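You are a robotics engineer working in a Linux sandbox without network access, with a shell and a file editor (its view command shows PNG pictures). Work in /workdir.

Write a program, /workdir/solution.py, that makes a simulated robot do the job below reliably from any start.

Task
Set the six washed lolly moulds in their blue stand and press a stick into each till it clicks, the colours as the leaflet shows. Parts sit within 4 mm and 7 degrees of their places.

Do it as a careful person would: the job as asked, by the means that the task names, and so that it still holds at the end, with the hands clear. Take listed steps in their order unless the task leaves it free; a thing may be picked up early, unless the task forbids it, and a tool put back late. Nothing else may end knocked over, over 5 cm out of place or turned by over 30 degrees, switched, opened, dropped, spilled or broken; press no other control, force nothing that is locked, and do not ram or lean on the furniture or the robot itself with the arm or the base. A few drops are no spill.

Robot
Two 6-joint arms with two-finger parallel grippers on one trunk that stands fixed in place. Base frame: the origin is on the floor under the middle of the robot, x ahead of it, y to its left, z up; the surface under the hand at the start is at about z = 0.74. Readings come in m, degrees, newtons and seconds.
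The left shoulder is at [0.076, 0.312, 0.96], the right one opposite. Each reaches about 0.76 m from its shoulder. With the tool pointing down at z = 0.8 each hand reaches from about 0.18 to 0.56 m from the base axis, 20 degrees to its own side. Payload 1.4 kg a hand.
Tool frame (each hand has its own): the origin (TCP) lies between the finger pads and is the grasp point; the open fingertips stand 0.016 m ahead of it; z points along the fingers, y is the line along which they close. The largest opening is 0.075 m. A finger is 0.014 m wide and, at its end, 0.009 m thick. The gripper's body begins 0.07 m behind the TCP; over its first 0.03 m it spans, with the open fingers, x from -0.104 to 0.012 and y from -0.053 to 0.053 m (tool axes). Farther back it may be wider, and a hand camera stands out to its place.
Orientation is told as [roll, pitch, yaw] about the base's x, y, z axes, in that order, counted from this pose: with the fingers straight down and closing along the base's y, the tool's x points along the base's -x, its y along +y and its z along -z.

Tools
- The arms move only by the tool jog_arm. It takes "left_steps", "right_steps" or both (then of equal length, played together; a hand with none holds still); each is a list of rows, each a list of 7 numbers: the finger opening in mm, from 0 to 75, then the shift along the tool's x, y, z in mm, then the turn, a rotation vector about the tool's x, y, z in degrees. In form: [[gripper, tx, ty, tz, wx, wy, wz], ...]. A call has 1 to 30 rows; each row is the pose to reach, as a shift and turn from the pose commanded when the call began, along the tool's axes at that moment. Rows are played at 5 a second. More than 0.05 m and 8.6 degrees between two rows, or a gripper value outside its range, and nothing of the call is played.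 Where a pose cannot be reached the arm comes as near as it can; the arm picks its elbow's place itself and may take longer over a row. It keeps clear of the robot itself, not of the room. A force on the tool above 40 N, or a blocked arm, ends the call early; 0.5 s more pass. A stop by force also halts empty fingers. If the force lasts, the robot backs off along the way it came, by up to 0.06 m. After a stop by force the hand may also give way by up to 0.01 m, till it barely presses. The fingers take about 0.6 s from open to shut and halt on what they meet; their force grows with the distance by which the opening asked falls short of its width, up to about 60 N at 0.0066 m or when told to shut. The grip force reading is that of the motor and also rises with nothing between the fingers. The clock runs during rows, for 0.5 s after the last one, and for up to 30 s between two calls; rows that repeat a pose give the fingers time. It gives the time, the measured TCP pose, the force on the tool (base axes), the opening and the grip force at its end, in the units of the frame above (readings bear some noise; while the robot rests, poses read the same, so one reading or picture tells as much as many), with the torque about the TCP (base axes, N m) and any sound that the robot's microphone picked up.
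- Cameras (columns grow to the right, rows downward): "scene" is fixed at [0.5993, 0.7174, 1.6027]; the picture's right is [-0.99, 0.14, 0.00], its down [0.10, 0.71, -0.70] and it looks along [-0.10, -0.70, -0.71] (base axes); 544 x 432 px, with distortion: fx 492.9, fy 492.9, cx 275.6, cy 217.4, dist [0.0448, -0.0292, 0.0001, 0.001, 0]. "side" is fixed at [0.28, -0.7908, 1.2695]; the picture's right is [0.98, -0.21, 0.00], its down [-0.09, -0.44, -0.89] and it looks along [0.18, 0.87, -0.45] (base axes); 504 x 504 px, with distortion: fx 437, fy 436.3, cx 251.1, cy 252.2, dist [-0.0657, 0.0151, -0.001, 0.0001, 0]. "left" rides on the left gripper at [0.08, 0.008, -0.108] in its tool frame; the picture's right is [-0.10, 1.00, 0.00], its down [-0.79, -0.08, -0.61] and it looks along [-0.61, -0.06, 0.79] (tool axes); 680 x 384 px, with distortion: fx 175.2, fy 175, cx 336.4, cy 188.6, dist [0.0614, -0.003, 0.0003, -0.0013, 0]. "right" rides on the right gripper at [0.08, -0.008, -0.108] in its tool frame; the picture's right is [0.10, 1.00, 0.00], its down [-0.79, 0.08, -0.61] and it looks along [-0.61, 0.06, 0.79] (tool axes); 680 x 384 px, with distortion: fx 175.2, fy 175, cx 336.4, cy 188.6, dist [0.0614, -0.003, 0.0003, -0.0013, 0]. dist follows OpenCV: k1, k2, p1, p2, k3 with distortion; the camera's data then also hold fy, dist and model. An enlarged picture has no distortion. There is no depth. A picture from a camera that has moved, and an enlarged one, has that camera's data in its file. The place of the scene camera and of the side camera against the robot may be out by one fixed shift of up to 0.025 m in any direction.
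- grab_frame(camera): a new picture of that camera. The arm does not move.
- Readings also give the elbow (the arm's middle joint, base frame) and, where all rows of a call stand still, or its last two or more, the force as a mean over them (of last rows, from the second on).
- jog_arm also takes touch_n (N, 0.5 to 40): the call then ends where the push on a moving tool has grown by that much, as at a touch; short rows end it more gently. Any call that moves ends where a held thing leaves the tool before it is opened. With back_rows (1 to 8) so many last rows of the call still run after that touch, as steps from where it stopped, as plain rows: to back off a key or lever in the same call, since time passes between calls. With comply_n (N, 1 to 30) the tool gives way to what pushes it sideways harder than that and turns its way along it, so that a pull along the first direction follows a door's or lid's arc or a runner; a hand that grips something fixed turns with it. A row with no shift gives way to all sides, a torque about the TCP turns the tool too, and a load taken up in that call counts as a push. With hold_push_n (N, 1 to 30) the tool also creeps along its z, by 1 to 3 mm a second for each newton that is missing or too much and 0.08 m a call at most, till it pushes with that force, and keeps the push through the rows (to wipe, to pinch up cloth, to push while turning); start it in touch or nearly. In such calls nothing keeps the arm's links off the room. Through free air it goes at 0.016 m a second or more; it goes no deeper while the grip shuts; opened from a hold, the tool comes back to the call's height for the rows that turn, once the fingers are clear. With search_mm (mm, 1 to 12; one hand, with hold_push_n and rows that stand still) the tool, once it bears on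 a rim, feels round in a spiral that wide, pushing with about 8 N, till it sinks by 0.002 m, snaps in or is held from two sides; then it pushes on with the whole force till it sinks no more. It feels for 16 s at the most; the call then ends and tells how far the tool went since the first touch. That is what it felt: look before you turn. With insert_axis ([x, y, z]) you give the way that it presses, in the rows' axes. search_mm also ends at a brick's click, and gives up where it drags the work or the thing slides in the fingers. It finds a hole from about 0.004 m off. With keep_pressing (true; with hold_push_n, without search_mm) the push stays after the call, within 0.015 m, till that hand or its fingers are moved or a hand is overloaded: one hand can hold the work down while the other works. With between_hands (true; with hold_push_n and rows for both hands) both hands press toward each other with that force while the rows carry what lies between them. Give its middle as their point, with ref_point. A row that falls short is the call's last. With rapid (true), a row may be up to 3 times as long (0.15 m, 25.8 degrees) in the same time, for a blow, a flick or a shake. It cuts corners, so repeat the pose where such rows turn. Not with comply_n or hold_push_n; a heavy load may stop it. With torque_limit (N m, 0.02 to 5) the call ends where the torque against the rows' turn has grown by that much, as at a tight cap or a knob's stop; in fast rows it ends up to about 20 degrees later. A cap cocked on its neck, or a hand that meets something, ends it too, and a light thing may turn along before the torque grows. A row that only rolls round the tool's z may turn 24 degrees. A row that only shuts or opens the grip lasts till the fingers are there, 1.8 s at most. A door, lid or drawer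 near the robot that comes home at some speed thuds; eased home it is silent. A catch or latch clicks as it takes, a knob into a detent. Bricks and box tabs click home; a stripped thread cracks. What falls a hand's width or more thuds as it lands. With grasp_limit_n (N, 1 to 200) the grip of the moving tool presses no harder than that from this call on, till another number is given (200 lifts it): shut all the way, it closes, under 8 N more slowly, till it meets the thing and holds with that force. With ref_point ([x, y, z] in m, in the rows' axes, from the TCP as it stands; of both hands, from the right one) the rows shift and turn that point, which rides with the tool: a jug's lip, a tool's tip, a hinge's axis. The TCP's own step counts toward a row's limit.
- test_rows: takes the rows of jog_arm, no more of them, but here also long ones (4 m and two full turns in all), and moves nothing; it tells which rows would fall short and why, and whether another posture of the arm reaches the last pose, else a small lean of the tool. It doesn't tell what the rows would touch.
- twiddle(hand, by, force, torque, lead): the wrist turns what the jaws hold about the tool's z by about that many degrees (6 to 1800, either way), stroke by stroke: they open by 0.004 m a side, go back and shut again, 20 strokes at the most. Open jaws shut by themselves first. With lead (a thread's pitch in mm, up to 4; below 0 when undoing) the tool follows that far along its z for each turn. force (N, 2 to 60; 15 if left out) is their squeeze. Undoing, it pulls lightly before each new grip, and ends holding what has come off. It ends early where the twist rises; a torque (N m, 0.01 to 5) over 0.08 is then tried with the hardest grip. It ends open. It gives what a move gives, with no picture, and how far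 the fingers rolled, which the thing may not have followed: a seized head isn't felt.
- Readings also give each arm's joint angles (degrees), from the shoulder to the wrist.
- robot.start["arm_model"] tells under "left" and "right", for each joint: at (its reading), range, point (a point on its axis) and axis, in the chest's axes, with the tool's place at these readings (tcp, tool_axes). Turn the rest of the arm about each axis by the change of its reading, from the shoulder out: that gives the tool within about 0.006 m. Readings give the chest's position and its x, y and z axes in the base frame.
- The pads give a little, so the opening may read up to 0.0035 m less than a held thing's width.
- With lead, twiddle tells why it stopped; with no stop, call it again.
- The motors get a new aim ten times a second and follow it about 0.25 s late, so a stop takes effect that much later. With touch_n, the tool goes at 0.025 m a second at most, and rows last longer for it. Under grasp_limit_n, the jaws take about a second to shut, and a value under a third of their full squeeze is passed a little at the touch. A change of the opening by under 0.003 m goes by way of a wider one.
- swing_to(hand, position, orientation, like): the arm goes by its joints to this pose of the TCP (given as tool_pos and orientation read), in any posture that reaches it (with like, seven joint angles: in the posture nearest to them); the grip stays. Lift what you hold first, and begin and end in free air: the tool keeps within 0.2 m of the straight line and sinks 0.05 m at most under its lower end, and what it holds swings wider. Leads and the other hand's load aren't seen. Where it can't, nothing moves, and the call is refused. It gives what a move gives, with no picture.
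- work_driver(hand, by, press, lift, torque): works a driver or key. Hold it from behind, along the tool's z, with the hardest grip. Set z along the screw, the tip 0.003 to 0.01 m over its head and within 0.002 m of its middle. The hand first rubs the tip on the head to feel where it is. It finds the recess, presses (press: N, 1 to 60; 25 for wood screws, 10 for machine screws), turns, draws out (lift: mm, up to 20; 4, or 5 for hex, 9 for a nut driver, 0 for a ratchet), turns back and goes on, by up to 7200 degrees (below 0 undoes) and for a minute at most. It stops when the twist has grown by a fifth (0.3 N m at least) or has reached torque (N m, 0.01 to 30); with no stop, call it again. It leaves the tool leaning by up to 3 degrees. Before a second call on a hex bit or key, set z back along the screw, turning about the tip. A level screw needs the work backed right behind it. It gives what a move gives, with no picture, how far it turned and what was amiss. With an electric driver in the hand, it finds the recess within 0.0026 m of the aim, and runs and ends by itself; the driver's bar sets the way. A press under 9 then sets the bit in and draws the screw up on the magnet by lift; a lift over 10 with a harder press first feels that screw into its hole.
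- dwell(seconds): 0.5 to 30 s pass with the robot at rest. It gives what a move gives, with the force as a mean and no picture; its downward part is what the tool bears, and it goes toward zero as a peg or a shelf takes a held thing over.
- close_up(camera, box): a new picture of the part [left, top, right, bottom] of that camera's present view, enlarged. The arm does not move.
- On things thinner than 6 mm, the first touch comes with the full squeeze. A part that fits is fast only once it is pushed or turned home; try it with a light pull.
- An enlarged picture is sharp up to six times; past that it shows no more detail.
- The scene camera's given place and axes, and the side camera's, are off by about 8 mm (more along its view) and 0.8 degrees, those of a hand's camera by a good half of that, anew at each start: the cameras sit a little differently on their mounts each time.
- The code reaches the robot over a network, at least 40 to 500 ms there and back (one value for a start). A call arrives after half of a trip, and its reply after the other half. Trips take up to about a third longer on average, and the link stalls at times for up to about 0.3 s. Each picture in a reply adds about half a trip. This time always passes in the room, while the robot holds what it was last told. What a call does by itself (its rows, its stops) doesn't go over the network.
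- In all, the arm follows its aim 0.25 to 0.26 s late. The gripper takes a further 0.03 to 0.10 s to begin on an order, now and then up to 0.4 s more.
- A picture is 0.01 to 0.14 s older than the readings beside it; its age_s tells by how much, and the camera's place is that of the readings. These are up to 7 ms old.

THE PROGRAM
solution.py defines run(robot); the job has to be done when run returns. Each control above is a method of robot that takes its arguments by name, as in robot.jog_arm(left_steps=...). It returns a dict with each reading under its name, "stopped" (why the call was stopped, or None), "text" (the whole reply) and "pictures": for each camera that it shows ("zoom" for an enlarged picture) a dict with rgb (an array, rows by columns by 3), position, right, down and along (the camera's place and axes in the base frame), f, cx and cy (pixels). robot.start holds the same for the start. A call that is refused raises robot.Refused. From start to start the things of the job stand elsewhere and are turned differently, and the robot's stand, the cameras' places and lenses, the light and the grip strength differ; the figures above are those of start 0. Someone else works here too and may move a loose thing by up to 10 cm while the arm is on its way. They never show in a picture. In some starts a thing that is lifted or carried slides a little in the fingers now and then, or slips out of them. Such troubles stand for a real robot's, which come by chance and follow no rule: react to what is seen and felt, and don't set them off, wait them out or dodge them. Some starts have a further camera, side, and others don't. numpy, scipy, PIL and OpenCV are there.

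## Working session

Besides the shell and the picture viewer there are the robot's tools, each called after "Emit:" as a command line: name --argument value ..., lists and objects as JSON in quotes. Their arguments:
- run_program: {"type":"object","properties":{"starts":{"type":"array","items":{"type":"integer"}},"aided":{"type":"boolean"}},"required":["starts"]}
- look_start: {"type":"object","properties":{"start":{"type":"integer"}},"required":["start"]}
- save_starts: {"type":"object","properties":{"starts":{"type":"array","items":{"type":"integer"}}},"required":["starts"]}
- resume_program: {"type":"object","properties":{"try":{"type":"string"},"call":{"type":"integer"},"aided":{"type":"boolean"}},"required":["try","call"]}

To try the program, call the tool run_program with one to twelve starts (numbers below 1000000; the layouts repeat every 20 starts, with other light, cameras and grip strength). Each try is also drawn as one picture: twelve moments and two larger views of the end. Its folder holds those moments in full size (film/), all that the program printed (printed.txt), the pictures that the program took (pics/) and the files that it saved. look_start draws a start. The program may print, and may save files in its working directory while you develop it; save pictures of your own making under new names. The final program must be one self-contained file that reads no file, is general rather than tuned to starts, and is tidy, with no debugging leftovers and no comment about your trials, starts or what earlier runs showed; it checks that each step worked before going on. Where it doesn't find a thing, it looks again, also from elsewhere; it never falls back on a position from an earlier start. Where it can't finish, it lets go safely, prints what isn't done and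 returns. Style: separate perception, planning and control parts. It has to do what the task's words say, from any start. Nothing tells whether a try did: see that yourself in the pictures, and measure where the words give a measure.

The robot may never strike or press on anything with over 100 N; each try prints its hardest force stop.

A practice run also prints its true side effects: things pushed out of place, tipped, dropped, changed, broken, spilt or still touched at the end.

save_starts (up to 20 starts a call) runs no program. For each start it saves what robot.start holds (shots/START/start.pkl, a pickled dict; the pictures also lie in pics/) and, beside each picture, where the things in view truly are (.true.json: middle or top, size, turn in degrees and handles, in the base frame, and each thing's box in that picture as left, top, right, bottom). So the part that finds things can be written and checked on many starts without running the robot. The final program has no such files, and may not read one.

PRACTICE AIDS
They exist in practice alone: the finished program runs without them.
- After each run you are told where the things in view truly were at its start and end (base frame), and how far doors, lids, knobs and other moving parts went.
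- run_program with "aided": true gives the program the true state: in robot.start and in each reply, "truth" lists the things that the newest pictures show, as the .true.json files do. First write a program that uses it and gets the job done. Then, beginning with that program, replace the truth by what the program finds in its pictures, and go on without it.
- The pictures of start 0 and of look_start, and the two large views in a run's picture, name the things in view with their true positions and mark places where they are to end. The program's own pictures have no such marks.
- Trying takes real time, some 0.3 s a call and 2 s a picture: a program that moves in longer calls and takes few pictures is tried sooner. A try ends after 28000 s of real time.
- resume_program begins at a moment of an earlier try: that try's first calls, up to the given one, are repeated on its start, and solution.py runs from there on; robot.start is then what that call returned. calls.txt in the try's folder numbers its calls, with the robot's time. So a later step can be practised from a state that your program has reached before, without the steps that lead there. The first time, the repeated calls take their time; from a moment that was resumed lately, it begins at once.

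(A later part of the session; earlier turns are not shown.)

```bash
cd /workdir && cat src/2_perception.py
```

```text
# ======================================================================================
# Perception
# ======================================================================================

# Hue and its tolerance in degrees, then the ramps over saturation and brightness.
COLOURS = {
    "red": (359, 12, (0.55, 0.68), (0.15, 0.25)),
    "orange": (22, 13, (0.66, 0.76), (0.40, 0.55)),
    "yellow": (50, 12, (0.55, 0.68), (0.30, 0.45)),
    "green": (137, 32, (0.35, 0.50), (0.12, 0.20)),
    "purple": (275, 28, (0.35, 0.50), (0.12, 0.20)),
    "pink": (344, 20, (0.18, 0.26), (0.40, 0.55)),
    "blue": (220, 20, (0.35, 0.50), (0.08, 0.15)),
}
STICK_COLOURS = ("red", "orange", "yellow", "green", "purple", "pink")


def ramp(x, low, high):
    return np.clip((x - low) / (high - low), 0, 1)


def sample(image, uv):
    flat = uv.reshape(-1, uv.shape[-2], 2).astype(np.float32)
    values = cv2.remap(image, flat[..., 0], flat[..., 1], cv2.INTER_LINEAR, borderMode=cv2.BORDER_REPLICATE)
    return values.reshape(uv.shape[:-1] + image.shape[2:])


def white_balance(rgb):
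    """Channel gains that make the brightest nearly grey things in a picture neutral."""
    pixels = rgb.reshape(-1, 3).astype(np.float32)
    low, high = pixels.min(1), pixels.max(1)
    grey = pixels[(low > 0.72 * high) & (high < 248) & (low > 100)]
    if len(grey) < 100:
        return np.ones(3, np.float32)
    white = np.median(grey[grey.min(1) >= np.percentile(grey.min(1), 80)], 0)
    return (white.mean() / white).astype(np.float32)


class View:
    """An undistorted picture with the pose of its camera; what the own hand covers counts as unseen."""

    def __init__(self, picture, camera, gains, own_hand=()):
        self.camera, self.focal = camera, picture["f"]
        self.centre = np.array([picture["cx"], picture["cy"]])
        self.image = cv2.GaussianBlur(picture["rgb"].astype(np.float32), (0, 0), 0.8)
        balanced = np.where(self.image.min(2, keepdims=True) > 245, self.image, self.image * gains)
        self.hue, self.saturation, self.value = cv2.split(cv2.cvtColor(balanced / 255, cv2.COLOR_RGB2HSV))
        self.paleness = np.minimum(balanced.min(2) / 255, 1) * ramp(self.saturation, 0.75, 0.25)
        self.maps = {}
        self.open = np.zeros(self.image.shape[:2], np.float32)
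        self.open[4:-4, 4:-4] = 1
        for corners in own_hand:
            shadow = cv2.convexHull(self.project(corners).round().astype(np.int32))
            cv2.fillConvexPoly(self.open, shadow, 0)
            cv2.polylines(self.open, [shadow], True, 0, 5)

    @property
    def eye(self):
        return self.camera[:3, 3]

    def local(self, points):
        return (points - self.eye) @ self.camera[:3, :3]

    def project(self, points):
        local = self.local(points)
        return self.centre + self.focal * local[..., :2] / np.maximum(local[..., 2:], 1e-3)

    def ray(self, pixel):
        return self.camera[:3, :3] @ np.r_[(pixel - self.centre) / self.focal, 1]

    def at_height(self, pixel, height):
        """Where a pixel's ray meets a level plane; None where it does not."""
        ray = self.ray(pixel)
        return self.eye + ray * (height - self.eye[2]) / ray[2] if ray[2] < -0.1 and height < self.eye[2] else None

    def pixels_per_metre(self, point):
        return self.focal / max(self.local(point)[2], 0.03)

    def likeness(self, colour, slack=1.0):
        """For each pixel, from 0 to 1, how much it looks like the colour; more slack lets more pass."""
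        if (colour, slack) not in self.maps:
            if colour == "white":
                like = ramp(self.saturation, 0.26, 0.16) * ramp(self.value, 0.25, 0.55)
            elif colour == "black":
                like = ramp(self.value, 0.42, 0.30)
            else:
                hue, tolerance, saturation, value = COLOURS[colour]
                off = np.abs((self.hue - hue + 180) % 360 - 180) / slack
                like = ramp(off, tolerance, 0.7 * tolerance) * ramp(self.saturation * slack, *saturation)
                like *= ramp(self.value * slack ** 2, *value)
                if colour == "pink":
                    like *= ramp(self.saturation / slack, 0.66, 0.56)
            self.maps[colour, slack] = like.astype(np.float32)
        return self.maps[colour, slack]

    def contrast(self, colour):
        """As likeness(), but a part still stands out where it is shaded or tinted by its neighbours."""
        if colour in STICK_COLOURS:
            return (self.likeness(colour) + self.likeness(colour, 1.3) + self.likeness(colour, 1.8)) / 3
        return self.paleness if colour == "white" else self.likeness(colour)


@dataclass
class Fit:
    """A pose found in a picture. Support is the share of the visible outline that was found there."""
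    pose: np.ndarray
    covariance: np.ndarray
    support: float
    seen: float

    def good(self, support=0.6, seen=0.3):
        return self.support >= support and self.seen >= seen


def spread(shift, tilt, height=None, spin=None):
    """A pose's covariance from standard deviations: shifts in millimetres, turns in degrees."""
    return np.diag(np.r_[MM * np.array([shift, shift, height or shift]), DEG * np.array([tilt, tilt, spin or tilt])]) ** 2


def grip_spread(tool):
    """How a part may sit otherwise than thought between flat fingers."""
    axes = np.kron(np.eye(2), tool[:3, :3])
    return axes @ np.diag(np.r_[MM * np.array([5, 1.5, 5]), DEG * np.array([2, 6, 2])]) ** 2 @ axes.T


def in_sight(view, points, screens):
    """Which points are in the picture and not behind one of the screens."""
    visible = (view.local(points)[:, 2] > 0.02) & (sample(view.open, view.project(points)) > 0.5)
    nearer = points + 1.5 * MM * unit(view.eye - points)
    for body in screens:
        to_body = inverse(body.pose)
        visible &= ~body.shape.blocks(place(to_body, view.eye), place(to_body, nearer), margin=0.5 * MM)
    return visible


def trace(view, shape, T, screens):
    """The visible outline of a shape: points, edge normals, and the share of the whole that it is."""
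    spacing = np.clip(5 / view.pixels_per_metre(T[:3, 3]), 1.5 * MM, 4 * MM)
    points, normals = shape.outline(place(inverse(T), view.eye), spacing)
    points, normals = place(T, points), normals @ T[:3, :3].T
    visible = in_sight(view, points, screens)
    return points[visible], normals[visible], visible.mean()


def find_edges(view, colour, pixels, directions, reach):
    """For each outline pixel, the offset along its direction to the best edge, and whether there is one."""
    offsets = np.arange(-reach - 2.5, reach + 2.51, 0.5)
    lines = pixels[:, None] + offsets[:, None] * directions[:, None]
    shades, like = sample(view.image, lines), sample(view.contrast(colour), lines)
    slope = np.linalg.norm(shades[:, 2:] - shades[:, :-2], axis=2)
    before, here, after = slope[:, 3:-5], slope[:, 4:-4], slope[:, 5:-3]
    inner, outer, offsets = like[:, 1:-9], like[:, 9:-1], offsets[5:-5]
    gate = ramp(inner, 0.04, 0.3) * (0.25 + np.clip((inner - outer) / (inner + outer + 0.1), -0.15, 1))
    if colour == "blue":
        value = sample(view.value, lines)
        gate *= (value[:, 1:-9] / np.maximum(value[:, :-9].max(1, keepdims=True), 0.05)) ** 2
    is_edge = (here >= before) & (here >= after) & (here > 2.5)
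    score = is_edge * np.sqrt(here) * gate * np.exp(-(offsets / (1.2 * reach)) ** 2)
    best = np.arange(len(pixels)), score.argmax(1)
    bend = np.minimum(before[best] - 2 * here[best] + after[best], -1e-6)
    return offsets[best[1]] + 0.25 * (before[best] - after[best]) / bend, score[best] > 0


def refine(view, shape, colour, guess, doubt, screens=(), reach=3 * MM, expected=None):
    """Move a shape from the guess until its outline lies on the picture's edges."""
    T, expected = guess, guess if expected is None else expected
    prior = np.linalg.inv(doubt)
    widest = max(3.0, reach * view.pixels_per_metre(guess[:3, 3]))
    for search in np.round(np.r_[widest, np.geomspace(widest, 2, 6), 2] * 2) / 2:
        points, normals, seen = trace(view, shape, T, screens)
        if len(points) < 12:
            return Fit(T, doubt, 0.0, seen)
        across = (normals @ view.camera[:3, :3])[:, :2]
        length = np.maximum(np.linalg.norm(across, axis=1, keepdims=True), 0.1)
        offsets, found = find_edges(view, colour, view.project(points), across / length, search)
        pull = normals * view.focal / (view.local(points)[:, 2:] * length)
        J = np.hstack([pull, np.cross(points - T[:3, 3], pull)])
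        step, scale = np.zeros(6), max(0.6, search / 4)
        for _ in range(4):
            weight = found / (scale ** 2 + (offsets - J @ step) ** 2) / 2
            information = J.T @ (J * weight[:, None]) + prior
            step = np.linalg.solve(information, J.T @ (weight * offsets) + prior @ gap(T, expected))
        T = twisted(T, step)
    support = np.mean(found & (np.abs(offsets - J @ step) < max(1.0, 0.4 * MM * view.pixels_per_metre(T[:3, 3]))))
    return Fit(T, np.linalg.inv(information), support, seen)


def slide(view, shape, colour, guess, shifts, step, screens=()):
    """The shift of the guess that puts the most colour just inside its outline and the least outside."""
    points, normals, seen = trace(view, shape, guess, screens)
    if len(points) < 12:
        return 0.0, guess
    every = max(1, len(points) // 120)
    points, across = points[::every], unit((normals[::every] @ view.camera[:3, :3])[:, :2])
    depth = max(1.5, 0.7 * step * view.pixels_per_metre(guess[:3, 3]))
    pixels = view.project(points + shifts[:, None])
    like = view.contrast(colour)
    score = sum(sample(like, pixels - k * depth * across) - sample(like, pixels + k * depth * across) for k in (0.5, 1))
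    score = np.mean(score * sample(view.open, pixels), 1) / 2 * min(1, seen / 0.4)
    return score.max(), shifted(guess, shifts[score.argmax()])


def locate(view, shape, colour, guess, doubt, screens=(), span=9 * MM):
    """Find a shape that is within some distance of the guess."""
    step = max(span / 5, 1.5 * MM)
    shifts = grid(steps(span, step), steps(span, step), steps(span, 3 * step)) @ view.camera[:3, :3].T
    starts = [guess, slide(view, shape, colour, guess, shifts, step, screens)[1]]
    fits = [refine(view, shape, colour, start, doubt, screens, expected=guess) for start in starts]
    return max(fits, key=lambda fit: fit.support * min(fit.seen, 0.5))


def locate_part(view, part, screens):
    """Find a part that rests near where it was thought to be."""
    doubt = spread(4, 0.5) if part.racked else spread(2, 1.5, 3) if part.done else spread(4, 3)
    return locate(view, part.seen_shape, part.colour, part.pose, doubt, screens, 12 * MM)


def locate_held(view, part, tool, screens):
    """Find a part between the fingers, where it may have slid or swung."""
    best = None
    for swing in (0, 12, -12, 25, -25, 40, -40):
        guess = tool @ pose(turn([0, swing * DEG, 0])) @ inverse(tool) @ part.pose
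        fit = locate(view, part.shape, part.colour, guess, grip_spread(tool), screens, 15 * MM)
        best = fit if best is None or fit.support > best.support + 0.05 else best
        if best.good(0.75):
            break
    return best


def blobs(mask, smallest):
    """The outer contours of a mask's patches, the largest first."""
    contours = cv2.findContours(mask.astype(np.uint8), cv2.RETR_EXTERNAL, cv2.CHAIN_APPROX_NONE)[0]
    return sorted((c for c in contours if cv2.contourArea(c) >= smallest), key=cv2.contourArea, reverse=True)


def middle(contour):
    m = cv2.moments(contour)
    return np.array([m["m10"], m["m01"]]) / m["m00"]


def find_stand(view, open_holes=HOLES):
    """The stand, anywhere in the picture, with its x axis pointing away from the robot; else None."""
    top, whole, fits = SURFACE_HEIGHT + 5 * MM + STAND_HEIGHT, StandOutline(open_holes, walls=True), []
    shifts = grid(steps(48 * MM, 6 * MM), steps(48 * MM, 6 * MM), steps(24 * MM, 12 * MM))
    for contour in blobs(view.likeness("blue") > 0.5, 600)[:2]:
        spot = view.at_height(middle(cv2.convexHull(contour)), top - STAND_HEIGHT / 2)
        if spot is None:
            continue
        guesses = [pose(swung(heading, 0), np.r_[spot[:2], top]) for heading in range(-90, 90, 6)]
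        ranked = sorted((slide(view, whole, "blue", g, shifts, 8 * MM) for g in guesses), key=lambda s: -s[0])
        for _, guess in ranked[:3]:
            rough = refine(view, whole, "blue", guess, spread(20, 4), reach=12 * MM)
            rough = refine(view, whole, "blue", rough.pose, spread(20, 4), reach=4 * MM)
            fits.append(refine(view, StandOutline(open_holes), "blue", rough.pose, spread(20, 4)))
    fits = [fit for fit in fits if fit.good(0.6, 0.5)]
    if not fits:
        return None
    best = max(fits, key=lambda fit: fit.support)
    if best.pose[0, 0] < 0:
        best.pose = best.pose @ pose(swung(180, 0))
    return best


def locate_stand(view, guess, doubt, open_holes=HOLES, screens=(), span=9 * MM):
    """Find the stand near a guess, by its silhouette first and then by the rims of its top."""
    rough = locate(view, StandOutline(open_holes, walls=True), "blue", guess, doubt, screens, span)
    fits = [refine(view, StandOutline(open_holes), "blue", start, doubt, screens, expected=guess)
            for start in (guess, rough.pose)]
    return max(fits, key=lambda fit: fit.support)


def read_plan(view):
    """The colours in the leaflet's view from above, back row first and each row from the left; else None."""
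    blue, discs = view.likeness("blue"), []
    for colour in STICK_COLOURS:
        found = []
        for contour in blobs(view.likeness(colour) > 0.4, 40)[:8]:
            hull = cv2.convexHull(contour)
            if len(hull) < 5:
                continue
            centre, axes, _ = cv2.fitEllipse(hull)
            halo = centre + 1.35 * (hull[:, 0] - centre)
            oval = cv2.contourArea(contour) / max(np.pi * axes[0] * axes[1] / 4, 1)
            if 0.75 < oval < 1.1 and np.mean(sample(blue, halo) > 0.4) > 0.8:
                found.append(np.array(centre))
        discs.append(found)
    cells = grid((0, 1), (0, 1, 2))
    for centres in map(np.array, product(*discs)):
        ray = view.ray(centres.mean(0))
        upward = unit(view.project(view.eye + ray + 0.01 * UP) - centres.mean(0))
        for row in combinations(range(6), 3):
            other = [i for i in range(6) if i not in row]
            rise = centres[list(row)].mean(0) - centres[other].mean(0)
            if unit(rise) @ upward < 0.3:
                continue
            rightward = centres @ (-rise[1], rise[0])
            order = sorted(row, key=rightward.__getitem__) + sorted(other, key=rightward.__getitem__)
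            warp = cv2.findHomography(centres[order], cells)[0]
            if warp is not None and np.abs(cv2.perspectiveTransform(centres[None, order], warp)[0] - cells).max() < 0.06:
                return tuple(STICK_COLOURS[i] for i in order)
    return None


def rest_height(kind, tilt):
    """How high a part's origin is over the surface on which it rests with its axis tilted so."""
    heights, radii = kind.shape.profile.T
    return np.max(radii * np.sin(tilt * DEG) - heights * np.cos(tilt * DEG))


def filled(view, shape, colour, T, screens):
    """The share of a part's inside that has its colour, leaving out what is hidden."""
    heights = np.linspace(shape.low + 4 * MM, shape.high - 4 * MM, 16)
    core = place(T, heights[:, None] * UP)
    across = unit(np.cross(T[:3, 2], core - view.eye)) * shape.radius(heights)[:, None]
    points = np.vstack([core + k * across for k in (-0.5, 0, 0.5)])
    points = points[in_sight(view, points, screens)]
    return np.mean(sample(view.likeness(colour), view.project(points)) > 0.3) if len(points) else 0.0


def resting_poses(kind, floor):
    """The ways in which a part may lie or stand by itself on a floor: height, heading and tilt."""
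    return [(floor + rest_height(kind, tilt), heading, tilt)
            for tilt in kind.rest_tilts + (0, 180) for heading in headings(tilt)]


def fallen_poses(kind, floor):
    """As resting_poses(), but at any tilt, and also on top of the other things."""
    return [(floor + level * MM + rest_height(kind, tilt), heading, tilt)
            for level in (0, 30, 60, 90) for tilt in range(10, 180, 20) for heading in headings(tilt)]


def headings(tilt):
    return np.linspace(0, 360, max(1, round(24 * np.sin(tilt * DEG))), endpoint=False)


def explain(view, kind, colour, pixel, poses, height_doubt, screens):
    """The part, in one of the poses, that best fits the patch of colour round a pixel; None if none fits."""
    shifts = grid(steps(36 * MM, 4 * MM), steps(36 * MM, 4 * MM), (0,))
    trials, fits = [], []
    for height, heading, tilt in poses:
        spot = view.at_height(pixel, height)
        if spot is not None:
            part = Part(kind, colour, pose(swung(heading, tilt), spot), racked=kind is STICK and tilt == 0)
            score, part.pose = slide(view, part.seen_shape, colour, part.pose, shifts, 4 * MM, screens)
            trials.append((score, part))
    for score, part in sorted(trials, key=lambda trial: -trial[0])[:4 + len(trials) // 50]:
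        if score < 0.2:
            break
        doubt, shape = spread(10, 1 if part.racked else 8, height_doubt), part.seen_shape
        fit = refine(view, shape, colour, part.pose, doubt, screens, 5 * MM)
        fit = refine(view, shape, colour, fit.pose, doubt, screens, expected=part.pose)
        part.pose = squared(fit.pose)
        if fit.good(0.7, 0.55) and filled(view, shape, colour, fit.pose, screens) > 0.8:
            fits.append((2 * fit.support + score, part))
    return max(fits, key=lambda fit: fit[0])[1] if fits else None


def find_parts(view, kind, colour, floor, screens, in_area, count, fallen=False):
    """Up to count parts of a colour within an area, other than the screens. Fallen ones may rest anyhow."""
    found, screens = [], list(screens)
    mask = ((view.likeness(colour) > 0.5) & (view.open > 0)).astype(np.uint8)
    mask = cv2.morphologyEx(mask, cv2.MORPH_CLOSE, np.ones((3, 3), np.uint8))
    depth, hard_tries = cv2.distanceTransform(mask, cv2.DIST_L2, 3), 3 * fallen
    for _ in range(200):
        known = [body for body in screens if isinstance(body, Part) and body.colour == colour]
        for part in known:
            if view.local(part.pose[:3, 3])[2] > 0.08:
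                shadow = view.project(place(part.pose, part.seen_shape.skin))
                cv2.fillConvexPoly(depth, cv2.convexHull(shadow.astype(np.int32)), 0)
        _, thickness, _, seed = cv2.minMaxLoc(depth)
        if thickness < 2 or len(found) >= count:
            break
        cv2.circle(depth, seed, int(2 * thickness) + 2, 0, -1)
        spot = view.at_height(np.array(seed), floor + 40 * MM)
        if spot is None or not in_area(spot) or not 5 * MM < thickness / view.pixels_per_metre(spot) < 35 * MM:
            continue
        part = explain(view, kind, colour, np.array(seed), resting_poses(kind, floor), 4, screens)
        if part is None and hard_tries:
            hard_tries -= 1
            part = explain(view, kind, colour, np.array(seed), fallen_poses(kind, floor), 12, screens)
        if part and all(np.linalg.norm(other.pose[:3, 3] - part.pose[:3, 3]) > 25 * MM for other in known):
            found.append(part)
            screens.append(part)
    return found
```

```bash
cd /workdir && cat src/3_planning.py src/4_control.py
```

```text
# ======================================================================================
# Planning
# ======================================================================================

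GRIP_POINT = MM * np.array([-1, 0, 4])
HOLE_ORDER = (2, 1, 0, 5, 4, 3)
RACK_HEIGHT = 53 * MM
SHALLOWER = 6 * MM
STAND_OFF = 45 * MM
HOVER = 12 * MM
ROOMY = 15 * MM
TIGHT = 2.5 * MM
HEAD_LEANS = np.r_[-60:20:10, 20:61:5]
ANY_LEANS = np.r_[-130:131:10]
SPINS = np.array([pose(swung(spin, 0)) for spin in range(0, 360, 10)])
SHOULDER_DEGREE = DEG * np.array([0, 1, 0, 0, 0, 0])


class Scene:
    """What is known of the room. It is levelled on the stand as that was first seen."""

    def __init__(self):
        self.stand = None
        self.colours = None
        self.parts = []
        self.racks = []

    @property
    def floor(self):
        return self.stand.pose[2, 3] - STAND_HEIGHT if self.stand else SURFACE_HEIGHT + 0.12

    def bodies(self, *without):
        stand = [self.stand] if self.stand else []
        return [body for body in stand + self.racks + self.parts if body not in without]

    def seat(self, kind, hole):
        """The pose in which a part is to end."""
        return self.stand.pose @ pose(pos=HOLES[hole] + (RIM_HEIGHT * UP if kind is STICK else 0))

    def seated(self, kind, hole):
        return next((part for part in self.parts if part.kind is kind and part.hole == hole), None)

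    def open_holes(self):
        return [spot for hole, spot in enumerate(HOLES) if not self.seated(MOULD, hole)]

    def free_seats(self, kind):
        return [hole for hole in HOLE_ORDER if not self.seated(kind, hole) and (kind is MOULD or self.seated(MOULD, hole))]

    def loose(self, colour):
        """The parts of a colour that are not home, the nearest to the stand first."""
        return sorted((part for part in self.parts if part.colour == colour and not part.done),
                      key=lambda part: np.linalg.norm(part.pose[:3, 3] - self.stand.pose[:3, 3]))

    def lacks(self, colour):
        """For how many parts of a colour the place is not known."""
        return (len(HOLES) if colour == "white" else 1) - sum(part.colour == colour for part in self.parts)

    def missing(self):
        """The kinds and colours of the parts whose place is not known, and how many of each."""
        wanted = [(MOULD, "white")] + [(STICK, colour) for colour in STICK_COLOURS]
        return [(kind, colour, self.lacks(colour)) for kind, colour in wanted if self.lacks(colour)]

    def undone(self):
        """The kinds and holes that are still to do, in working order."""
        done = {(part.kind, part.hole) for part in self.parts if part.done}
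        return [step for step in product((MOULD, STICK), HOLE_ORDER) if step not in done]

    def move_stand(self, T):
        self.stand.pose = T
        for part in self.parts:
            if part.hole is not None:
                part.pose = self.seat(part.kind, part.hole)

    def note_racks(self):
        """Take it that a beam runs under each racked stick, on to its nearest neighbour."""
        spots = [part.pose[:3, 3] for part in self.parts if part.racked]
        pairs = {tuple(sorted(np.argsort(np.linalg.norm((spots - spot)[:, :2], axis=1))[:2])) for spot in spots}
        self.racks = []
        for pair in pairs:
            a, b = spots[pair[0]], spots[pair[-1]]
            ends, sides = (-25 * MM, np.linalg.norm(b - a) + 25 * MM), (-14 * MM, 14 * MM)
            heading = np.arctan2(b[1] - a[1], b[0] - a[0]) / DEG
            self.racks.append(Body(Hull(grid(ends, sides, (0, RACK_HEIGHT))), pose(swung(heading, 0), (*a[:2], self.floor))))


def clearance(carried, tools, bodies, floor=-np.inf):
    """For each tool pose, how far what the tool carries keeps from the bodies and the floor, up to ROOMY."""
    room = np.full(len(tools), ROOMY)
    for mover in carried:
        poses = tools @ mover.pose
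        corners = place(poses, mover.shape.corners)
        low, high = corners.min(1), corners.max(1)
        room = np.minimum(room, low[:, 2] - floor)
        for body in bodies:
            box = place(body.pose, body.shape.corners)
            near = np.flatnonzero(np.all((low < box.max(0) + ROOMY) & (high > box.min(0) - ROOMY), 1))
            if len(near):
                relative = inverse(body.pose) @ poses[near]
                room[near] = np.min([room[near], body.shape.distance(place(relative, mover.shape.skin)).min(1),
                                     mover.shape.distance(place(inverse(relative), body.shape.skin)).min(1)], 0)
    return room


def naturalness(arm, tools):
    """From 1 down, how close each tool's attitude is to leaning away from the arm's foot with the camera behind."""
    outward = unit((tools[..., :3, 3] - arm.chain.points[0]) * (1, 1, 0))
    along, down = np.sin(35 * DEG) * outward - np.cos(35 * DEG) * UP, -np.cos(35 * DEG) * outward - np.sin(35 * DEG) * UP
    return (2 * np.sum(tools[..., :3, 2] * along, -1) + np.sum(tools[..., :3, 0] * down, -1)) / 3


def comfort(arm, ways):
    """How easily an arm reaches each way (a few tool poses in a row); -inf where it does not."""
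    scores = naturalness(arm, ways).min(1)
    tried = scores > 0.25
    if tried.any():
        q, reached = arm.chain.solve(ways[tried].reshape(-1, 4, 4))
        scores[tried] += np.where(reached, arm.chain.ease(q), -np.inf).reshape(-1, ways.shape[1]).min(1)
    return np.where(tried, scores, -np.inf)


def roominess(room):
    return np.where(room > TIGHT, 2 * np.sqrt(np.abs(room) / ROOMY) - 2, -np.inf)


def best_way(arm, ways, carried, bodies, floor, bonus=0.0):
    """The score and the index of the way that is easiest to reach and clearest."""
    bounds, best = comfort(arm, ways) + bonus, (-np.inf, None)
    order = np.argsort(-bounds)
    for first in range(0, len(order), 4):
        some = order[first:first + 4]
        if bounds[some[0]] <= best[0]:
            break
        room = clearance(carried, ways[some].reshape(-1, 4, 4), bodies, floor).reshape(len(some), -1).min(1)
        best = max([best, *zip(bounds[some] + roominess(room), some)], key=lambda entry: entry[0])
    return best


def opening_for(kind, height):
    """The opening with which the fingers go round a part, and leave it."""
    return max(2 * kind.shape.radius(height) + 18 * MM, 34 * MM)


def grasps(kind, height, leans, bonus, depths=(0,)):
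    """Tool poses in a part's frame at which the open hand keeps off the part, each with its bonus."""
    tools = np.array([backed(pose(aim(0, lean), height * UP) @ pose(pos=-GRIP_POINT), depth)
                      for depth in depths for lean in leans])
    bonus = np.concatenate([bonus - depth / SHALLOWER for depth in depths])
    room = clearance(hand_bodies(opening_for(kind, height)), tools, [Body(kind.shape, np.eye(4))])
    good = (room > 1.5 * MM) & np.isfinite(bonus)
    return (SPINS @ tools[good, None]).reshape(-1, 4, 4), np.repeat(bonus[good], len(SPINS))


def grip_height(grip):
    """Where along its axis a part is held."""
    return place(inverse(grip), GRIP_POINT)[2]


def backed(tool, distance=STAND_OFF):
    return tool @ pose(pos=-distance * UP)


def lift_of(part):
    """The shift that lifts a part free; one that stands may have its foot in a hole."""
    axis = part.pose[:3, 2]
    return (HOVER - part.shape.low) * axis if angle(axis, UP) < 45 * DEG else 35 * MM * UP


def rise_of(part):
    """How far over its seat a part is lined up: its foot then clears the rims of the seated moulds."""
    return (HOVER - part.shape.low + (RIM_HEIGHT if part.kind is MOULD else 0)) * UP


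def best_put(arm, scene, part, grip, hole):
    """The score and the pose, turned as suits the arm, in which a part that is held so is to end."""
    seats = scene.seat(part.kind, hole) @ SPINS
    down = seats @ inverse(grip)
    ways = np.stack([shifted(down, rise_of(part)), down, backed(down)], 1)
    hand = hand_bodies(opening_for(part.kind, grip_height(grip)))
    score, index = best_way(arm, ways, hand, scene.bodies(part), scene.floor)
    return score, None if index is None else seats[index]


def plan_put(arm, scene, hole):
    """The pose in which the held part is to end; None if the arm cannot put it there."""
    return best_put(arm, scene, arm.part, arm.grip, hole)[1] if grip_height(arm.grip) > 0 else None


def head_grasps(arm, scene, part, hole, depths=(0,)):
    """The grasps at a part's head with which an arm can put it in its hole."""
    head = part.kind.head
    grips = [inverse(pose(aim(0, lean), head * UP) @ pose(pos=-GRIP_POINT)) for lean in HEAD_LEANS]
    scores = np.array([best_put(arm, scene, part, grip, hole)[0] for grip in grips])
    return head, *grasps(part.kind, head, HEAD_LEANS, scores - np.abs(HEAD_LEANS - 25) / 40, depths)


def passing_grasps(kind, height, depths=(0,)):
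    """The grasps at one end of a part that leave the other end free for the other hand."""
    wished = 110 if height < 0 else 50
    return height, *grasps(kind, height, ANY_LEANS, -np.abs(np.abs(ANY_LEANS) - wished) / 40, depths)


@dataclass
class Grasp:
    """A hand's pose in a part's frame, and the opening with which it goes there."""
    arm: object
    tool: np.ndarray
    opening: float


def plan_pick(arms, scene, part, hole, failed=()):
    """The best grasp, unlike the failed tool poses, with which an arm can bring the part home or else pass it on."""
    kind, depths = part.kind, (0, SHALLOWER)
    floor = min(scene.floor, cloud([part])[:, 2].min() + 2 * MM)
    for choices in (lambda arm: head_grasps(arm, scene, part, hole, depths),
                    lambda arm: passing_grasps(kind, kind.shank, depths), lambda arm: passing_grasps(kind, kind.head, depths)):
        best = -np.inf, None
        for arm in arms:
            height, options, bonus = choices(arm)
            if not len(options):
                continue
            tools, opening = part.pose @ options, opening_for(kind, height)
            for tool in failed:
                bonus[np.linalg.norm(gap(tool, tools) / np.repeat((20 * MM, 20 * DEG), 3), axis=1) < 1] = -np.inf
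            ways = np.stack([backed(tools), tools, shifted(tools, lift_of(part))], 1)
            score, index = best_way(arm, ways, hand_bodies(opening), scene.bodies(part), floor, bonus)
            if score > best[0]:
                best = score, Grasp(arm, options[index], opening)
        if best[1]:
            return best[1]
    return plan_pick(arms, scene, part, hole) if failed else None


def offers(giver, scene):
    """Poses low over the work in which an arm can hold out its part, and how easily."""
    spots = scene.stand.pose[:3, 3] + grid((-0.07, -0.01), (-0.05, 0.01, 0.07), (0.11, 0.15))
    tools = []
    for spot in spots:
        attitudes = grid(giver.chain.bearing(spot) + np.r_[-40:41:20], range(20, 81, 15), range(-90, 91, 18))
        rots = Rotation.from_euler("ZYZ", attitudes * (1, -1, -1), degrees=True).as_matrix() @ TOOL_DOWN
        tools += [pose(rot, spot - rot @ giver.grip[:3, 3]) for rot in rots]
    tools = np.array(tools)
    scores = comfort(giver, tools[:, None]) - 5 * (tools[:, 2, 3] - spots[0, 2])
    return tools[np.isfinite(scores)], scores[np.isfinite(scores)]


def plan_meetings(giver, taker, scene, hole):
    """Ways to pass the held part on, the best first: the giver's pose and the taker's grasp."""
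    part, kind = giver.part, giver.part.kind
    held_at = grip_height(giver.grip)
    height, options, bonus = head_grasps(taker, scene, part, hole) if held_at < 0 else passing_grasps(kind, kind.shank)
    giving, taking = hand_bodies(opening_for(kind, held_at)), hand_bodies(opening_for(kind, height))
    facing = (giver.grip @ options)[:, 2, 2]
    options, bonus = options[facing < 0.2], (bonus - facing)[facing < 0.2]
    bonus += 2 * roominess(clearance(taking, giver.grip @ options, giving))
    tools, scores = offers(giver, scene)
    takes = (tools @ giver.grip)[:, None] @ options
    hopes = (scores[:, None] + bonus + naturalness(taker, takes)).ravel()
    tried = np.argsort(-hopes)[:min(4000, np.isfinite(hopes).sum())]
    i, j = np.unravel_index(tried, takes.shape[:2])
    totals = scores[i] + bonus[j] + comfort(taker, takes[i, j, None])
    bodies = scene.bodies(part)
    for k in np.argsort(-totals)[:min(300, np.isfinite(totals).sum())]:
        ends = (giver, giving, tools[i[k]]), (taker, taking, takes[i[k], j[k]])
        if all(np.isfinite(comfort(arm, backed(tool)[None, None])[0]) and
               clearance(hand, np.array([tool, backed(tool)]), bodies, scene.floor).min() >= ROOMY
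               for arm, hand, tool in ends):
            yield tools[i[k]], Grasp(taker, options[j[k]], opening_for(kind, height))


def plan_park(arm):
    """A pose beside the work that leaves it free for the other arm."""
    foot = arm.chain.points[0]
    spot = foot + (0.23, np.sign(foot[1]) * 0.16, 0.08)
    return pose(aim(arm.chain.bearing(spot), 20), spot)


def plan_view(arm, scene, target, distance, azimuth=0, tilt=20, roll=0):
    """A clear pose, as near as may be to the wished attitude, from which the hand's camera sees the target."""
    changes = grid((0, -15, 15, -30, 30), (0, -10, 10, 20, 30, 40))
    azimuth += arm.chain.bearing(target)
    tools = np.array([backed(pose(aim(azimuth + a, tilt + t) @ turn(roll * DEG * UP), target), distance)
                      for a, t in changes])
    good = arm.chain.solve(tools)[1] & (clearance(arm.carried(), tools, scene.bodies(arm.part), scene.floor) >= ROOMY)
    return tools[good][np.linalg.norm(changes[good], axis=1).argmin()] if good.any() else None


def plan_route(arm, scene, goal, others):
    """Joint angles that lead an arm to a true pose, over whatever is in the way; None if there is no way."""
    (end,), (reached,) = arm.chain.solve(goal[None], spare=0.3)
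    if not reached:
        return None
    carried, bodies, best = arm.carried(), scene.bodies(arm.part) + others, None
    for first, second in sorted(product((0, 6, 13, 22), repeat=2), key=sum):
        corners = np.array([arm.q, arm.q - first * SHOULDER_DEGREE, end - second * SHOULDER_DEGREE, end])
        legs = [np.linspace(a, b, int(np.abs(b - a).max() / (1.5 * DEG)) + 1, endpoint=False)
                for a, b in zip(corners, corners[1:]) if np.any(a != b)]
        route = np.vstack(legs + [end])
        tools = arm.chain.true(route)[0]
        room = clearance(carried, tools, bodies, scene.floor)
        wished = [np.linalg.norm(tools[:, :3, 3] - tools[k, :3, 3], axis=1) / 4 + room[k] for k in (0, -1)]
        lack = np.max(np.minimum(np.min(wished, 0), ROOMY) - room)
        if best is None or lack < best[0]:
            best = lack, route
        if lack < 1 * MM:
            break
    return best[1] if best[0] < 10 * MM else None


def plan_set_down(arm, scene):
    """A tool pose at which the held part touches a free place well within the board; None if there is none."""
    tools, offsets = [], grid((-0.02, 0.02, 0.06, 0.1, 0.13), steps(0.28, 0.04), (0,))
    for spot, tilt in product(scene.stand.pose[:3, 3] + offsets, (15, 35)):
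        tool = pose(aim(arm.chain.bearing(spot), tilt), spot)
        tools.append(shifted(tool, (scene.floor + 3 * MM - cloud(arm.carried(tool))[:, 2].min()) * UP))
    tools = np.array(tools)
    ways = np.stack([shifted(tools, 0.07 * UP), tools, backed(tools)], 1)
    index = best_way(arm, ways, arm.carried(), scene.bodies(arm.part), -np.inf)[1]
    return None if index is None else tools[index]
# ======================================================================================
# Control
# ======================================================================================

WIDE_OPEN = 75 * MM
EMPTY = 1.5 * MM
ROW_SHIFT = 45 * MM
ROW_TURN = 7.5 * DEG
ROWS_PER_CALL = 30


class Trouble(Exception):
    """A step did not work out."""


def camera_pose(picture):
    axes = np.array([picture["right"], picture["down"], picture["along"]]).T
    return pose(Rotation.from_matrix(axes).as_matrix(), picture["position"])


class Arm:
    """One arm with its hand and camera. Callers give and get true poses."""

    def __init__(self, robot, side):
        self.robot, self.side = robot, side
        self.chain = Chain(robot.start, side)
        self.note(robot.start)
        self.opening = WIDE_OPEN
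        self.lens = robot.start["pictures"][side]
        self.told_mount = self.mount = inverse(self.reading) @ camera_pose(self.lens)
        self.gains = np.ones(3, np.float32)
        self.partner = self.part = self.grip = None
        self.snapped = False

    def note(self, reply):
        rot = Rotation.from_euler("xyz", reply[f"{self.side}_orientation"], degrees=True).as_matrix()
        self.q = DEG * np.array(reply[f"{self.side}_joint angles"])[self.chain.used]
        self.note_pose(pose(rot @ TOOL_DOWN, reply[f"{self.side}_tool_pos"]))
        self.width = float(np.clip(reply[f"{self.side}_gripper_width"], 0, WIDE_OPEN))
        self.force = np.array(reply[f"{self.side}_ft_force"])  # DEV

    def note_pose(self, reading):
        self.reading = reading
        self.q = self.chain.joints_at(reading, self.q)

    @property
    def tool(self):
        return self.chain.true(self.q[None])[0][0]

    @property
    def has_lost(self):
        return self.part is not None and self.width < EMPTY

    def carried(self, tool=np.eye(4)):
        """The hand and what it holds."""
        held = [Body(self.part.shape, tool @ self.grip)] if self.part else []
        return hand_bodies(self.width, tool) + held

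    def hold(self, part):
        self.part, self.grip = part, inverse(self.tool) @ part.pose

    def play(self, readings, **options):
        """Play rows that lead through these read poses. The motors' lag at the start carries over."""
        relative = inverse(self.reading) @ np.array(readings)
        rows = np.c_[np.full(len(relative), self.opening / MM), relative[:, :3, 3] / MM,
                     Rotation.from_matrix(relative[:, :3, :3]).as_rotvec(degrees=True)]
        try:
            reply = self.robot.jog_arm(**{f"{self.side}_steps": rows.round(3).tolist()}, **options)
        except self.robot.Refused as refusal:
            raise Trouble(f"a move of the {self.side} arm was refused: {refusal}") from refusal
        self.note(reply)
        self.partner.note(reply)
        if self.part:
            self.part.pose = self.tool @ self.grip
        self.snapped |= any(sound in str(reply.get("heard")) for sound in ("snap", "click"))
        if reply["stopped"] or "heard" in reply or "out of reach" in reply["text"]: print("reply", self.side, reply["stopped"], reply.get("heard"), self.width, self.force, self.tool[:3, 3], [v for k, v in reply.items() if "reach" in k])  # DEV
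        return reply

    def follow(self, readings, pace=1.0, **options):
        """Move along a finely sampled path of read poses, easing in and out. Gives the last reply."""
        moves = gap(readings[:-1], readings[1:])
        rows = np.maximum(np.linalg.norm(moves[:, :3], axis=1) / ROW_SHIFT, np.linalg.norm(moves[:, 3:], axis=1) / ROW_TURN)
        passed = np.r_[0, np.cumsum(rows + 1e-9)]
        times = np.linspace(0, 1, int(1.35 * passed[-1] / pace) + 2)[1:]
        spots = np.interp(passed[-1] * (times - 0.3 * np.sin(2 * np.pi * times) / (2 * np.pi)), passed, range(len(passed)))
        before = np.minimum(spots.astype(int), len(moves) - 1)
        path = [twisted(readings[i], moves[i] * (spot - i)) for i, spot in zip(before, spots)]
        for first in range(0, len(path), ROWS_PER_CALL):
            reply = self.play(path[first:first + ROWS_PER_CALL], **options)
            if reply["stopped"] or "out of reach" in reply["text"]:
                break
        return reply

    def reading_for(self, goal):
        (q,), (reached,) = self.chain.solve(goal[None], spare=0.0)
        if not reached:
            raise Trouble(f"a pose is out of the {self.side} arm's reach")
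        return self.chain.read(q[None])[0][0]

    def reach(self, goal, pace=0.5, **options):
        """Move straight to a true pose. Gives the reply."""
        return self.follow(np.array([self.reading, self.reading_for(goal)]), pace, **options)

    def check(self, reply):
        if reply["stopped"]:
            raise Trouble(f"the {self.side} arm was stopped: {reply['stopped']}")
        if "out of reach" in reply["text"]:
            raise Trouble(f"the {self.side} arm fell short of its goal")
        if self.has_lost:
            raise Trouble(f"the {self.part.name} slipped out of the {self.side} hand")

    def go(self, goal, pace=0.5, **options):
        self.check(self.reach(goal, pace, **options))

    def back_off(self, start):
        """Go straight to a pose and on along the way that the fingers came, as far as the arm reaches."""
        if not within(self.tool, start, 5 * MM, 5 * DEG):
            self.reach(start)
        goals = np.array([backed(start, share * STAND_OFF) for share in (1, 0.75, 0.5)])
        for goal in goals[self.chain.solve(goals, spare=0.0)[1]][:1]:
            self.reach(goal)

    def travel(self, route):
        self.check(self.follow(self.chain.read(np.vstack([self.q, route]))[0]))

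    def settle(self, goal):
        """Make up for the joints' friction until the tool stands at the goal."""
        for _ in range(3):
            if within(self.tool, goal, 1.2 * MM, 1 * DEG):
                return
            self.go(goal)

    def set_fingers(self, opening, **options):
        self.opening = opening
        return self.play([self.reading], **options)

    def shut(self):
        if self.set_fingers(0)["stopped"]:
            self.set_fingers(0)

    def look(self, points=None, at_fingers=False):
        """An enlarged picture round the points, or of the whole view."""
        size = np.array(self.lens["rgb"].shape[1::-1], float)
        low, high = np.zeros(2), size
        if points is not None:
            local = place(inverse(self.tool @ self.mount), points)
            flat = np.clip(local[:, :2] / np.maximum(local[:, 2:], 0.02), -2, 2)
            flat *= 1 + self.lens.get("dist", [0])[0] * np.sum(flat ** 2, 1, keepdims=True)
            pixels = np.clip((self.lens["cx"], self.lens["cy"]) + self.lens["f"] * flat, 0, size)
            part = size * np.clip(np.max((np.ptp(pixels, axis=0) + 24) / size), 0.25, 1)
            low = np.clip((pixels.min(0) + pixels.max(0) - part) / 2, 0, size - part)
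            high = low + part
        picture = self.robot.close_up(camera=self.side, box=np.r_[low, high].round().astype(int).tolist())["pictures"]["zoom"]
        self.note_pose(camera_pose(picture) @ inverse(self.told_mount))
        tool = self.tool
        own_hand = [place(tool, body.shape.corners) for body in hand_bodies(self.width)[:3]]
        return View(picture, tool @ self.mount, self.gains, () if at_fingers else own_hand)

    def find_fingers(self):
        """Correct the camera's place on the hand by where it sees the fingers. Tells whether it saw them."""
        information, pull = [], []
        for opening in (30 * MM, WIDE_OPEN):
            self.set_fingers(opening)
            view = self.look(place(self.tool, grid((-0.03, 0.01), (-0.05, 0.05), (-0.03, 0.02))), at_fingers=True)
            fit = locate(view, FingerOutline(self.width), "black", self.tool, spread(6, 0.3), span=12 * MM)
            if fit.good(0.65):
                information.append(np.linalg.inv(fit.covariance))
                pull.append(information[-1] @ gap(self.tool, fit.pose))
        if len(pull) < 2:
            return False
        self.mount = inverse(twisted(self.tool, np.linalg.solve(sum(information), sum(pull)))) @ self.tool @ self.mount
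        return True

    def learn(self, fit, known):
        """Calibrate on a thing of known pose, which the camera has just seen as in the fit."""
        tool = self.tool
        lever = np.eye(6)
        lever[:3, 3:] = np.cross(tool[:3, 3] - fit.pose[:3, 3], np.eye(3))
        self.chain.learn(self.q, known @ inverse(fit.pose) @ tool, lever @ fit.covariance @ lever.T)
```

Emit:
run_program --starts '[0,2,14]' --aided true

```text
start 0: the program ran to its end; ended at 642 s after 350 calls; force stops 0; side effects: none; picture: runs/010_start0/film.png
truly, at the start (base frame, m): lolly mould middle [0.583, 0.325, 0.771], turned -90.0 degrees; lolly mould middle [0.583, 0.25, 0.771], turned -90.0 degrees; lolly mould middle [0.583, 0.175, 0.771], turned -90.0 degrees; lolly mould middle [0.413, 0.325, 0.771], turned -90.0 degrees; lolly mould middle [0.413, 0.25, 0.771], turned -90.0 degrees; lolly mould middle [0.413, 0.175, 0.771], turned -90.0 degrees; lolly stick middle [0.405, -0.31, 0.802], turned -90.0 degrees; lolly stick middle [0.405, -0.21, 0.802], turned -90.0 degrees; lolly stick middle [0.485, -0.31, 0.802], turned -90.0 degrees; lolly stick middle [0.565, -0.21, 0.802], turned -90.0 degrees; lolly stick middle [0.565, -0.31, 0.802], turned -90.0 degrees; lolly stick middle [0.485, -0.21, 0.802], turned -90.0 degrees; mould stand middle [0.485, -0.01, 0.783], turned -90.0 degrees; wooden draining board middle [0.505, -0.01, 0.771], turned -90.0 degrees
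truly, at the end (base frame, m): lolly mould middle [0.448, 0.058, 0.803], turned 140.0 degrees; lolly mould middle [0.449, -0.076, 0.803], turned 130.0 degrees; lolly mould middle [0.521, -0.009, 0.803], turned 122.0 degrees; lolly mould middle [0.447, -0.009, 0.803], turned 129.0 degrees; lolly mould middle [0.52, 0.058, 0.803], turned -125.0 degrees; lolly mould middle [0.52, -0.078, 0.803], turned 134.0 degrees; lolly stick middle [0.52, 0.058, 0.838], turned -37.0 degrees; lolly stick middle [0.521, -0.009, 0.838], turned -92.0 degrees; lolly stick middle [0.52, -0.078, 0.838], turned -105.0 degrees; lolly stick middle [0.448, 0.058, 0.838], turned -53.0 degrees; lolly stick middle [0.447, -0.009, 0.838], turned -72.0 degrees; lolly stick middle [0.449, -0.076, 0.838], turned -66.0 degrees
[350] All six moulds stand with their sticks clicked in.

start 2: the program ran to its end; ended at 726 s after 404 calls; force stops 0; side effects: none; picture: runs/010_start2/film.png
truly, at the start (base frame, m): lolly mould middle [0.583, 0.325, 0.771], turned -90.0 degrees; lolly mould middle [0.583, 0.25, 0.771], turned -90.0 degrees; lolly mould middle [0.583, 0.175, 0.771], turned -90.0 degrees; lolly mould middle [0.413, 0.325, 0.771], turned -90.0 degrees; lolly mould middle [0.413, 0.25, 0.771], turned -90.0 degrees; lolly mould middle [0.413, 0.175, 0.771], turned -90.0 degrees; lolly stick middle [0.405, -0.31, 0.802], turned -90.0 degrees; lolly stick middle [0.405, -0.21, 0.802], turned -90.0 degrees; lolly stick middle [0.485, -0.31, 0.802], turned -90.0 degrees; lolly stick middle [0.565, -0.21, 0.802], turned -90.0 degrees; lolly stick middle [0.565, -0.31, 0.802], turned -90.0 degrees; lolly stick middle [0.485, -0.21, 0.802], turned -90.0 degrees
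truly, at the end (base frame, m): lolly mould middle [0.449, 0.058, 0.803], turned 137.0 degrees; lolly mould middle [0.449, -0.079, 0.803], turned 133.0 degrees; lolly mould middle [0.523, -0.009, 0.803], turned 137.0 degrees; lolly mould middle [0.45, -0.01, 0.803], turned 125.0 degrees; lolly mould middle [0.522, 0.056, 0.803], turned 133.0 degrees; lolly mould middle [0.52, -0.077, 0.803], turned 139.0 degrees; lolly stick middle [0.522, 0.056, 0.838], turned -21.0 degrees; lolly stick middle [0.523, -0.009, 0.838], turned -81.0 degrees; lolly stick middle [0.52, -0.077, 0.838], turned -67.0 degrees; lolly stick middle [0.449, 0.058, 0.838], turned -74.0 degrees; lolly stick middle [0.45, -0.01, 0.838], turned -69.0 degrees; lolly stick middle [0.449, -0.079, 0.838], turned -79.0 degrees
[289] back middle stick: the yellow stick is not where it was expected
[404] All six moulds stand with their sticks clicked in.

start 14: the program ran to its end; ended at 659 s after 365 calls; force stops 0; side effects: none; picture: runs/010_start14/film.png
truly, at the start (base frame, m): lolly mould middle [0.583, 0.325, 0.771], turned -90.0 degrees; lolly mould middle [0.583, 0.25, 0.771], turned -90.0 degrees; lolly mould middle [0.583, 0.175, 0.771], turned -90.0 degrees; lolly mould middle [0.413, 0.325, 0.771], turned -90.0 degrees; lolly mould middle [0.413, 0.25, 0.771], turned -90.0 degrees; lolly mould middle [0.413, 0.175, 0.771], turned -90.0 degrees; lolly stick middle [0.405, -0.31, 0.802], turned -90.0 degrees; lolly stick middle [0.405, -0.21, 0.802], turned -90.0 degrees; lolly stick middle [0.485, -0.31, 0.802], turned -90.0 degrees; lolly stick middle [0.565, -0.21, 0.802], turned -90.0 degrees; lolly stick middle [0.565, -0.31, 0.802], turned -90.0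 degrees; lolly stick middle [0.485, -0.21, 0.802], turned -90.0 degrees; mould stand middle [0.485, -0.01, 0.783], turned -90.0 degrees; wooden draining board middle [0.505, -0.01, 0.771], turned -90.0 degrees
truly, at the end (base frame, m): lolly mould middle [0.449, 0.057, 0.803], turned 155.0 degrees; lolly mould middle [0.448, -0.078, 0.803], turned 123.0 degrees; lolly mould middle [0.523, -0.011, 0.803], turned 112.0 degrees; lolly mould middle [0.45, -0.01, 0.803], turned 118.0 degrees; lolly mould middle [0.522, 0.057, 0.803], turned -145.0 degrees; lolly mould middle [0.52, -0.078, 0.803], turned 96.0 degrees; lolly stick middle [0.522, 0.057, 0.838], turned -28.0 degrees; lolly stick middle [0.523, -0.011, 0.838], turned -52.0 degrees; lolly stick middle [0.52, -0.078, 0.838], turned -109.0 degrees; lolly stick middle [0.449, 0.057, 0.838], turned -71.0 degrees; lolly stick middle [0.45, -0.01, 0.838], turned -67.0 degrees; lolly stick middle [0.448, -0.078, 0.838], turned -69.0 degrees
[54] back right mould: the white mould is not where it was expected
[100] back middle mould: the right arm has no clear way
[365] All six moulds stand with their sticks clicked in.
```

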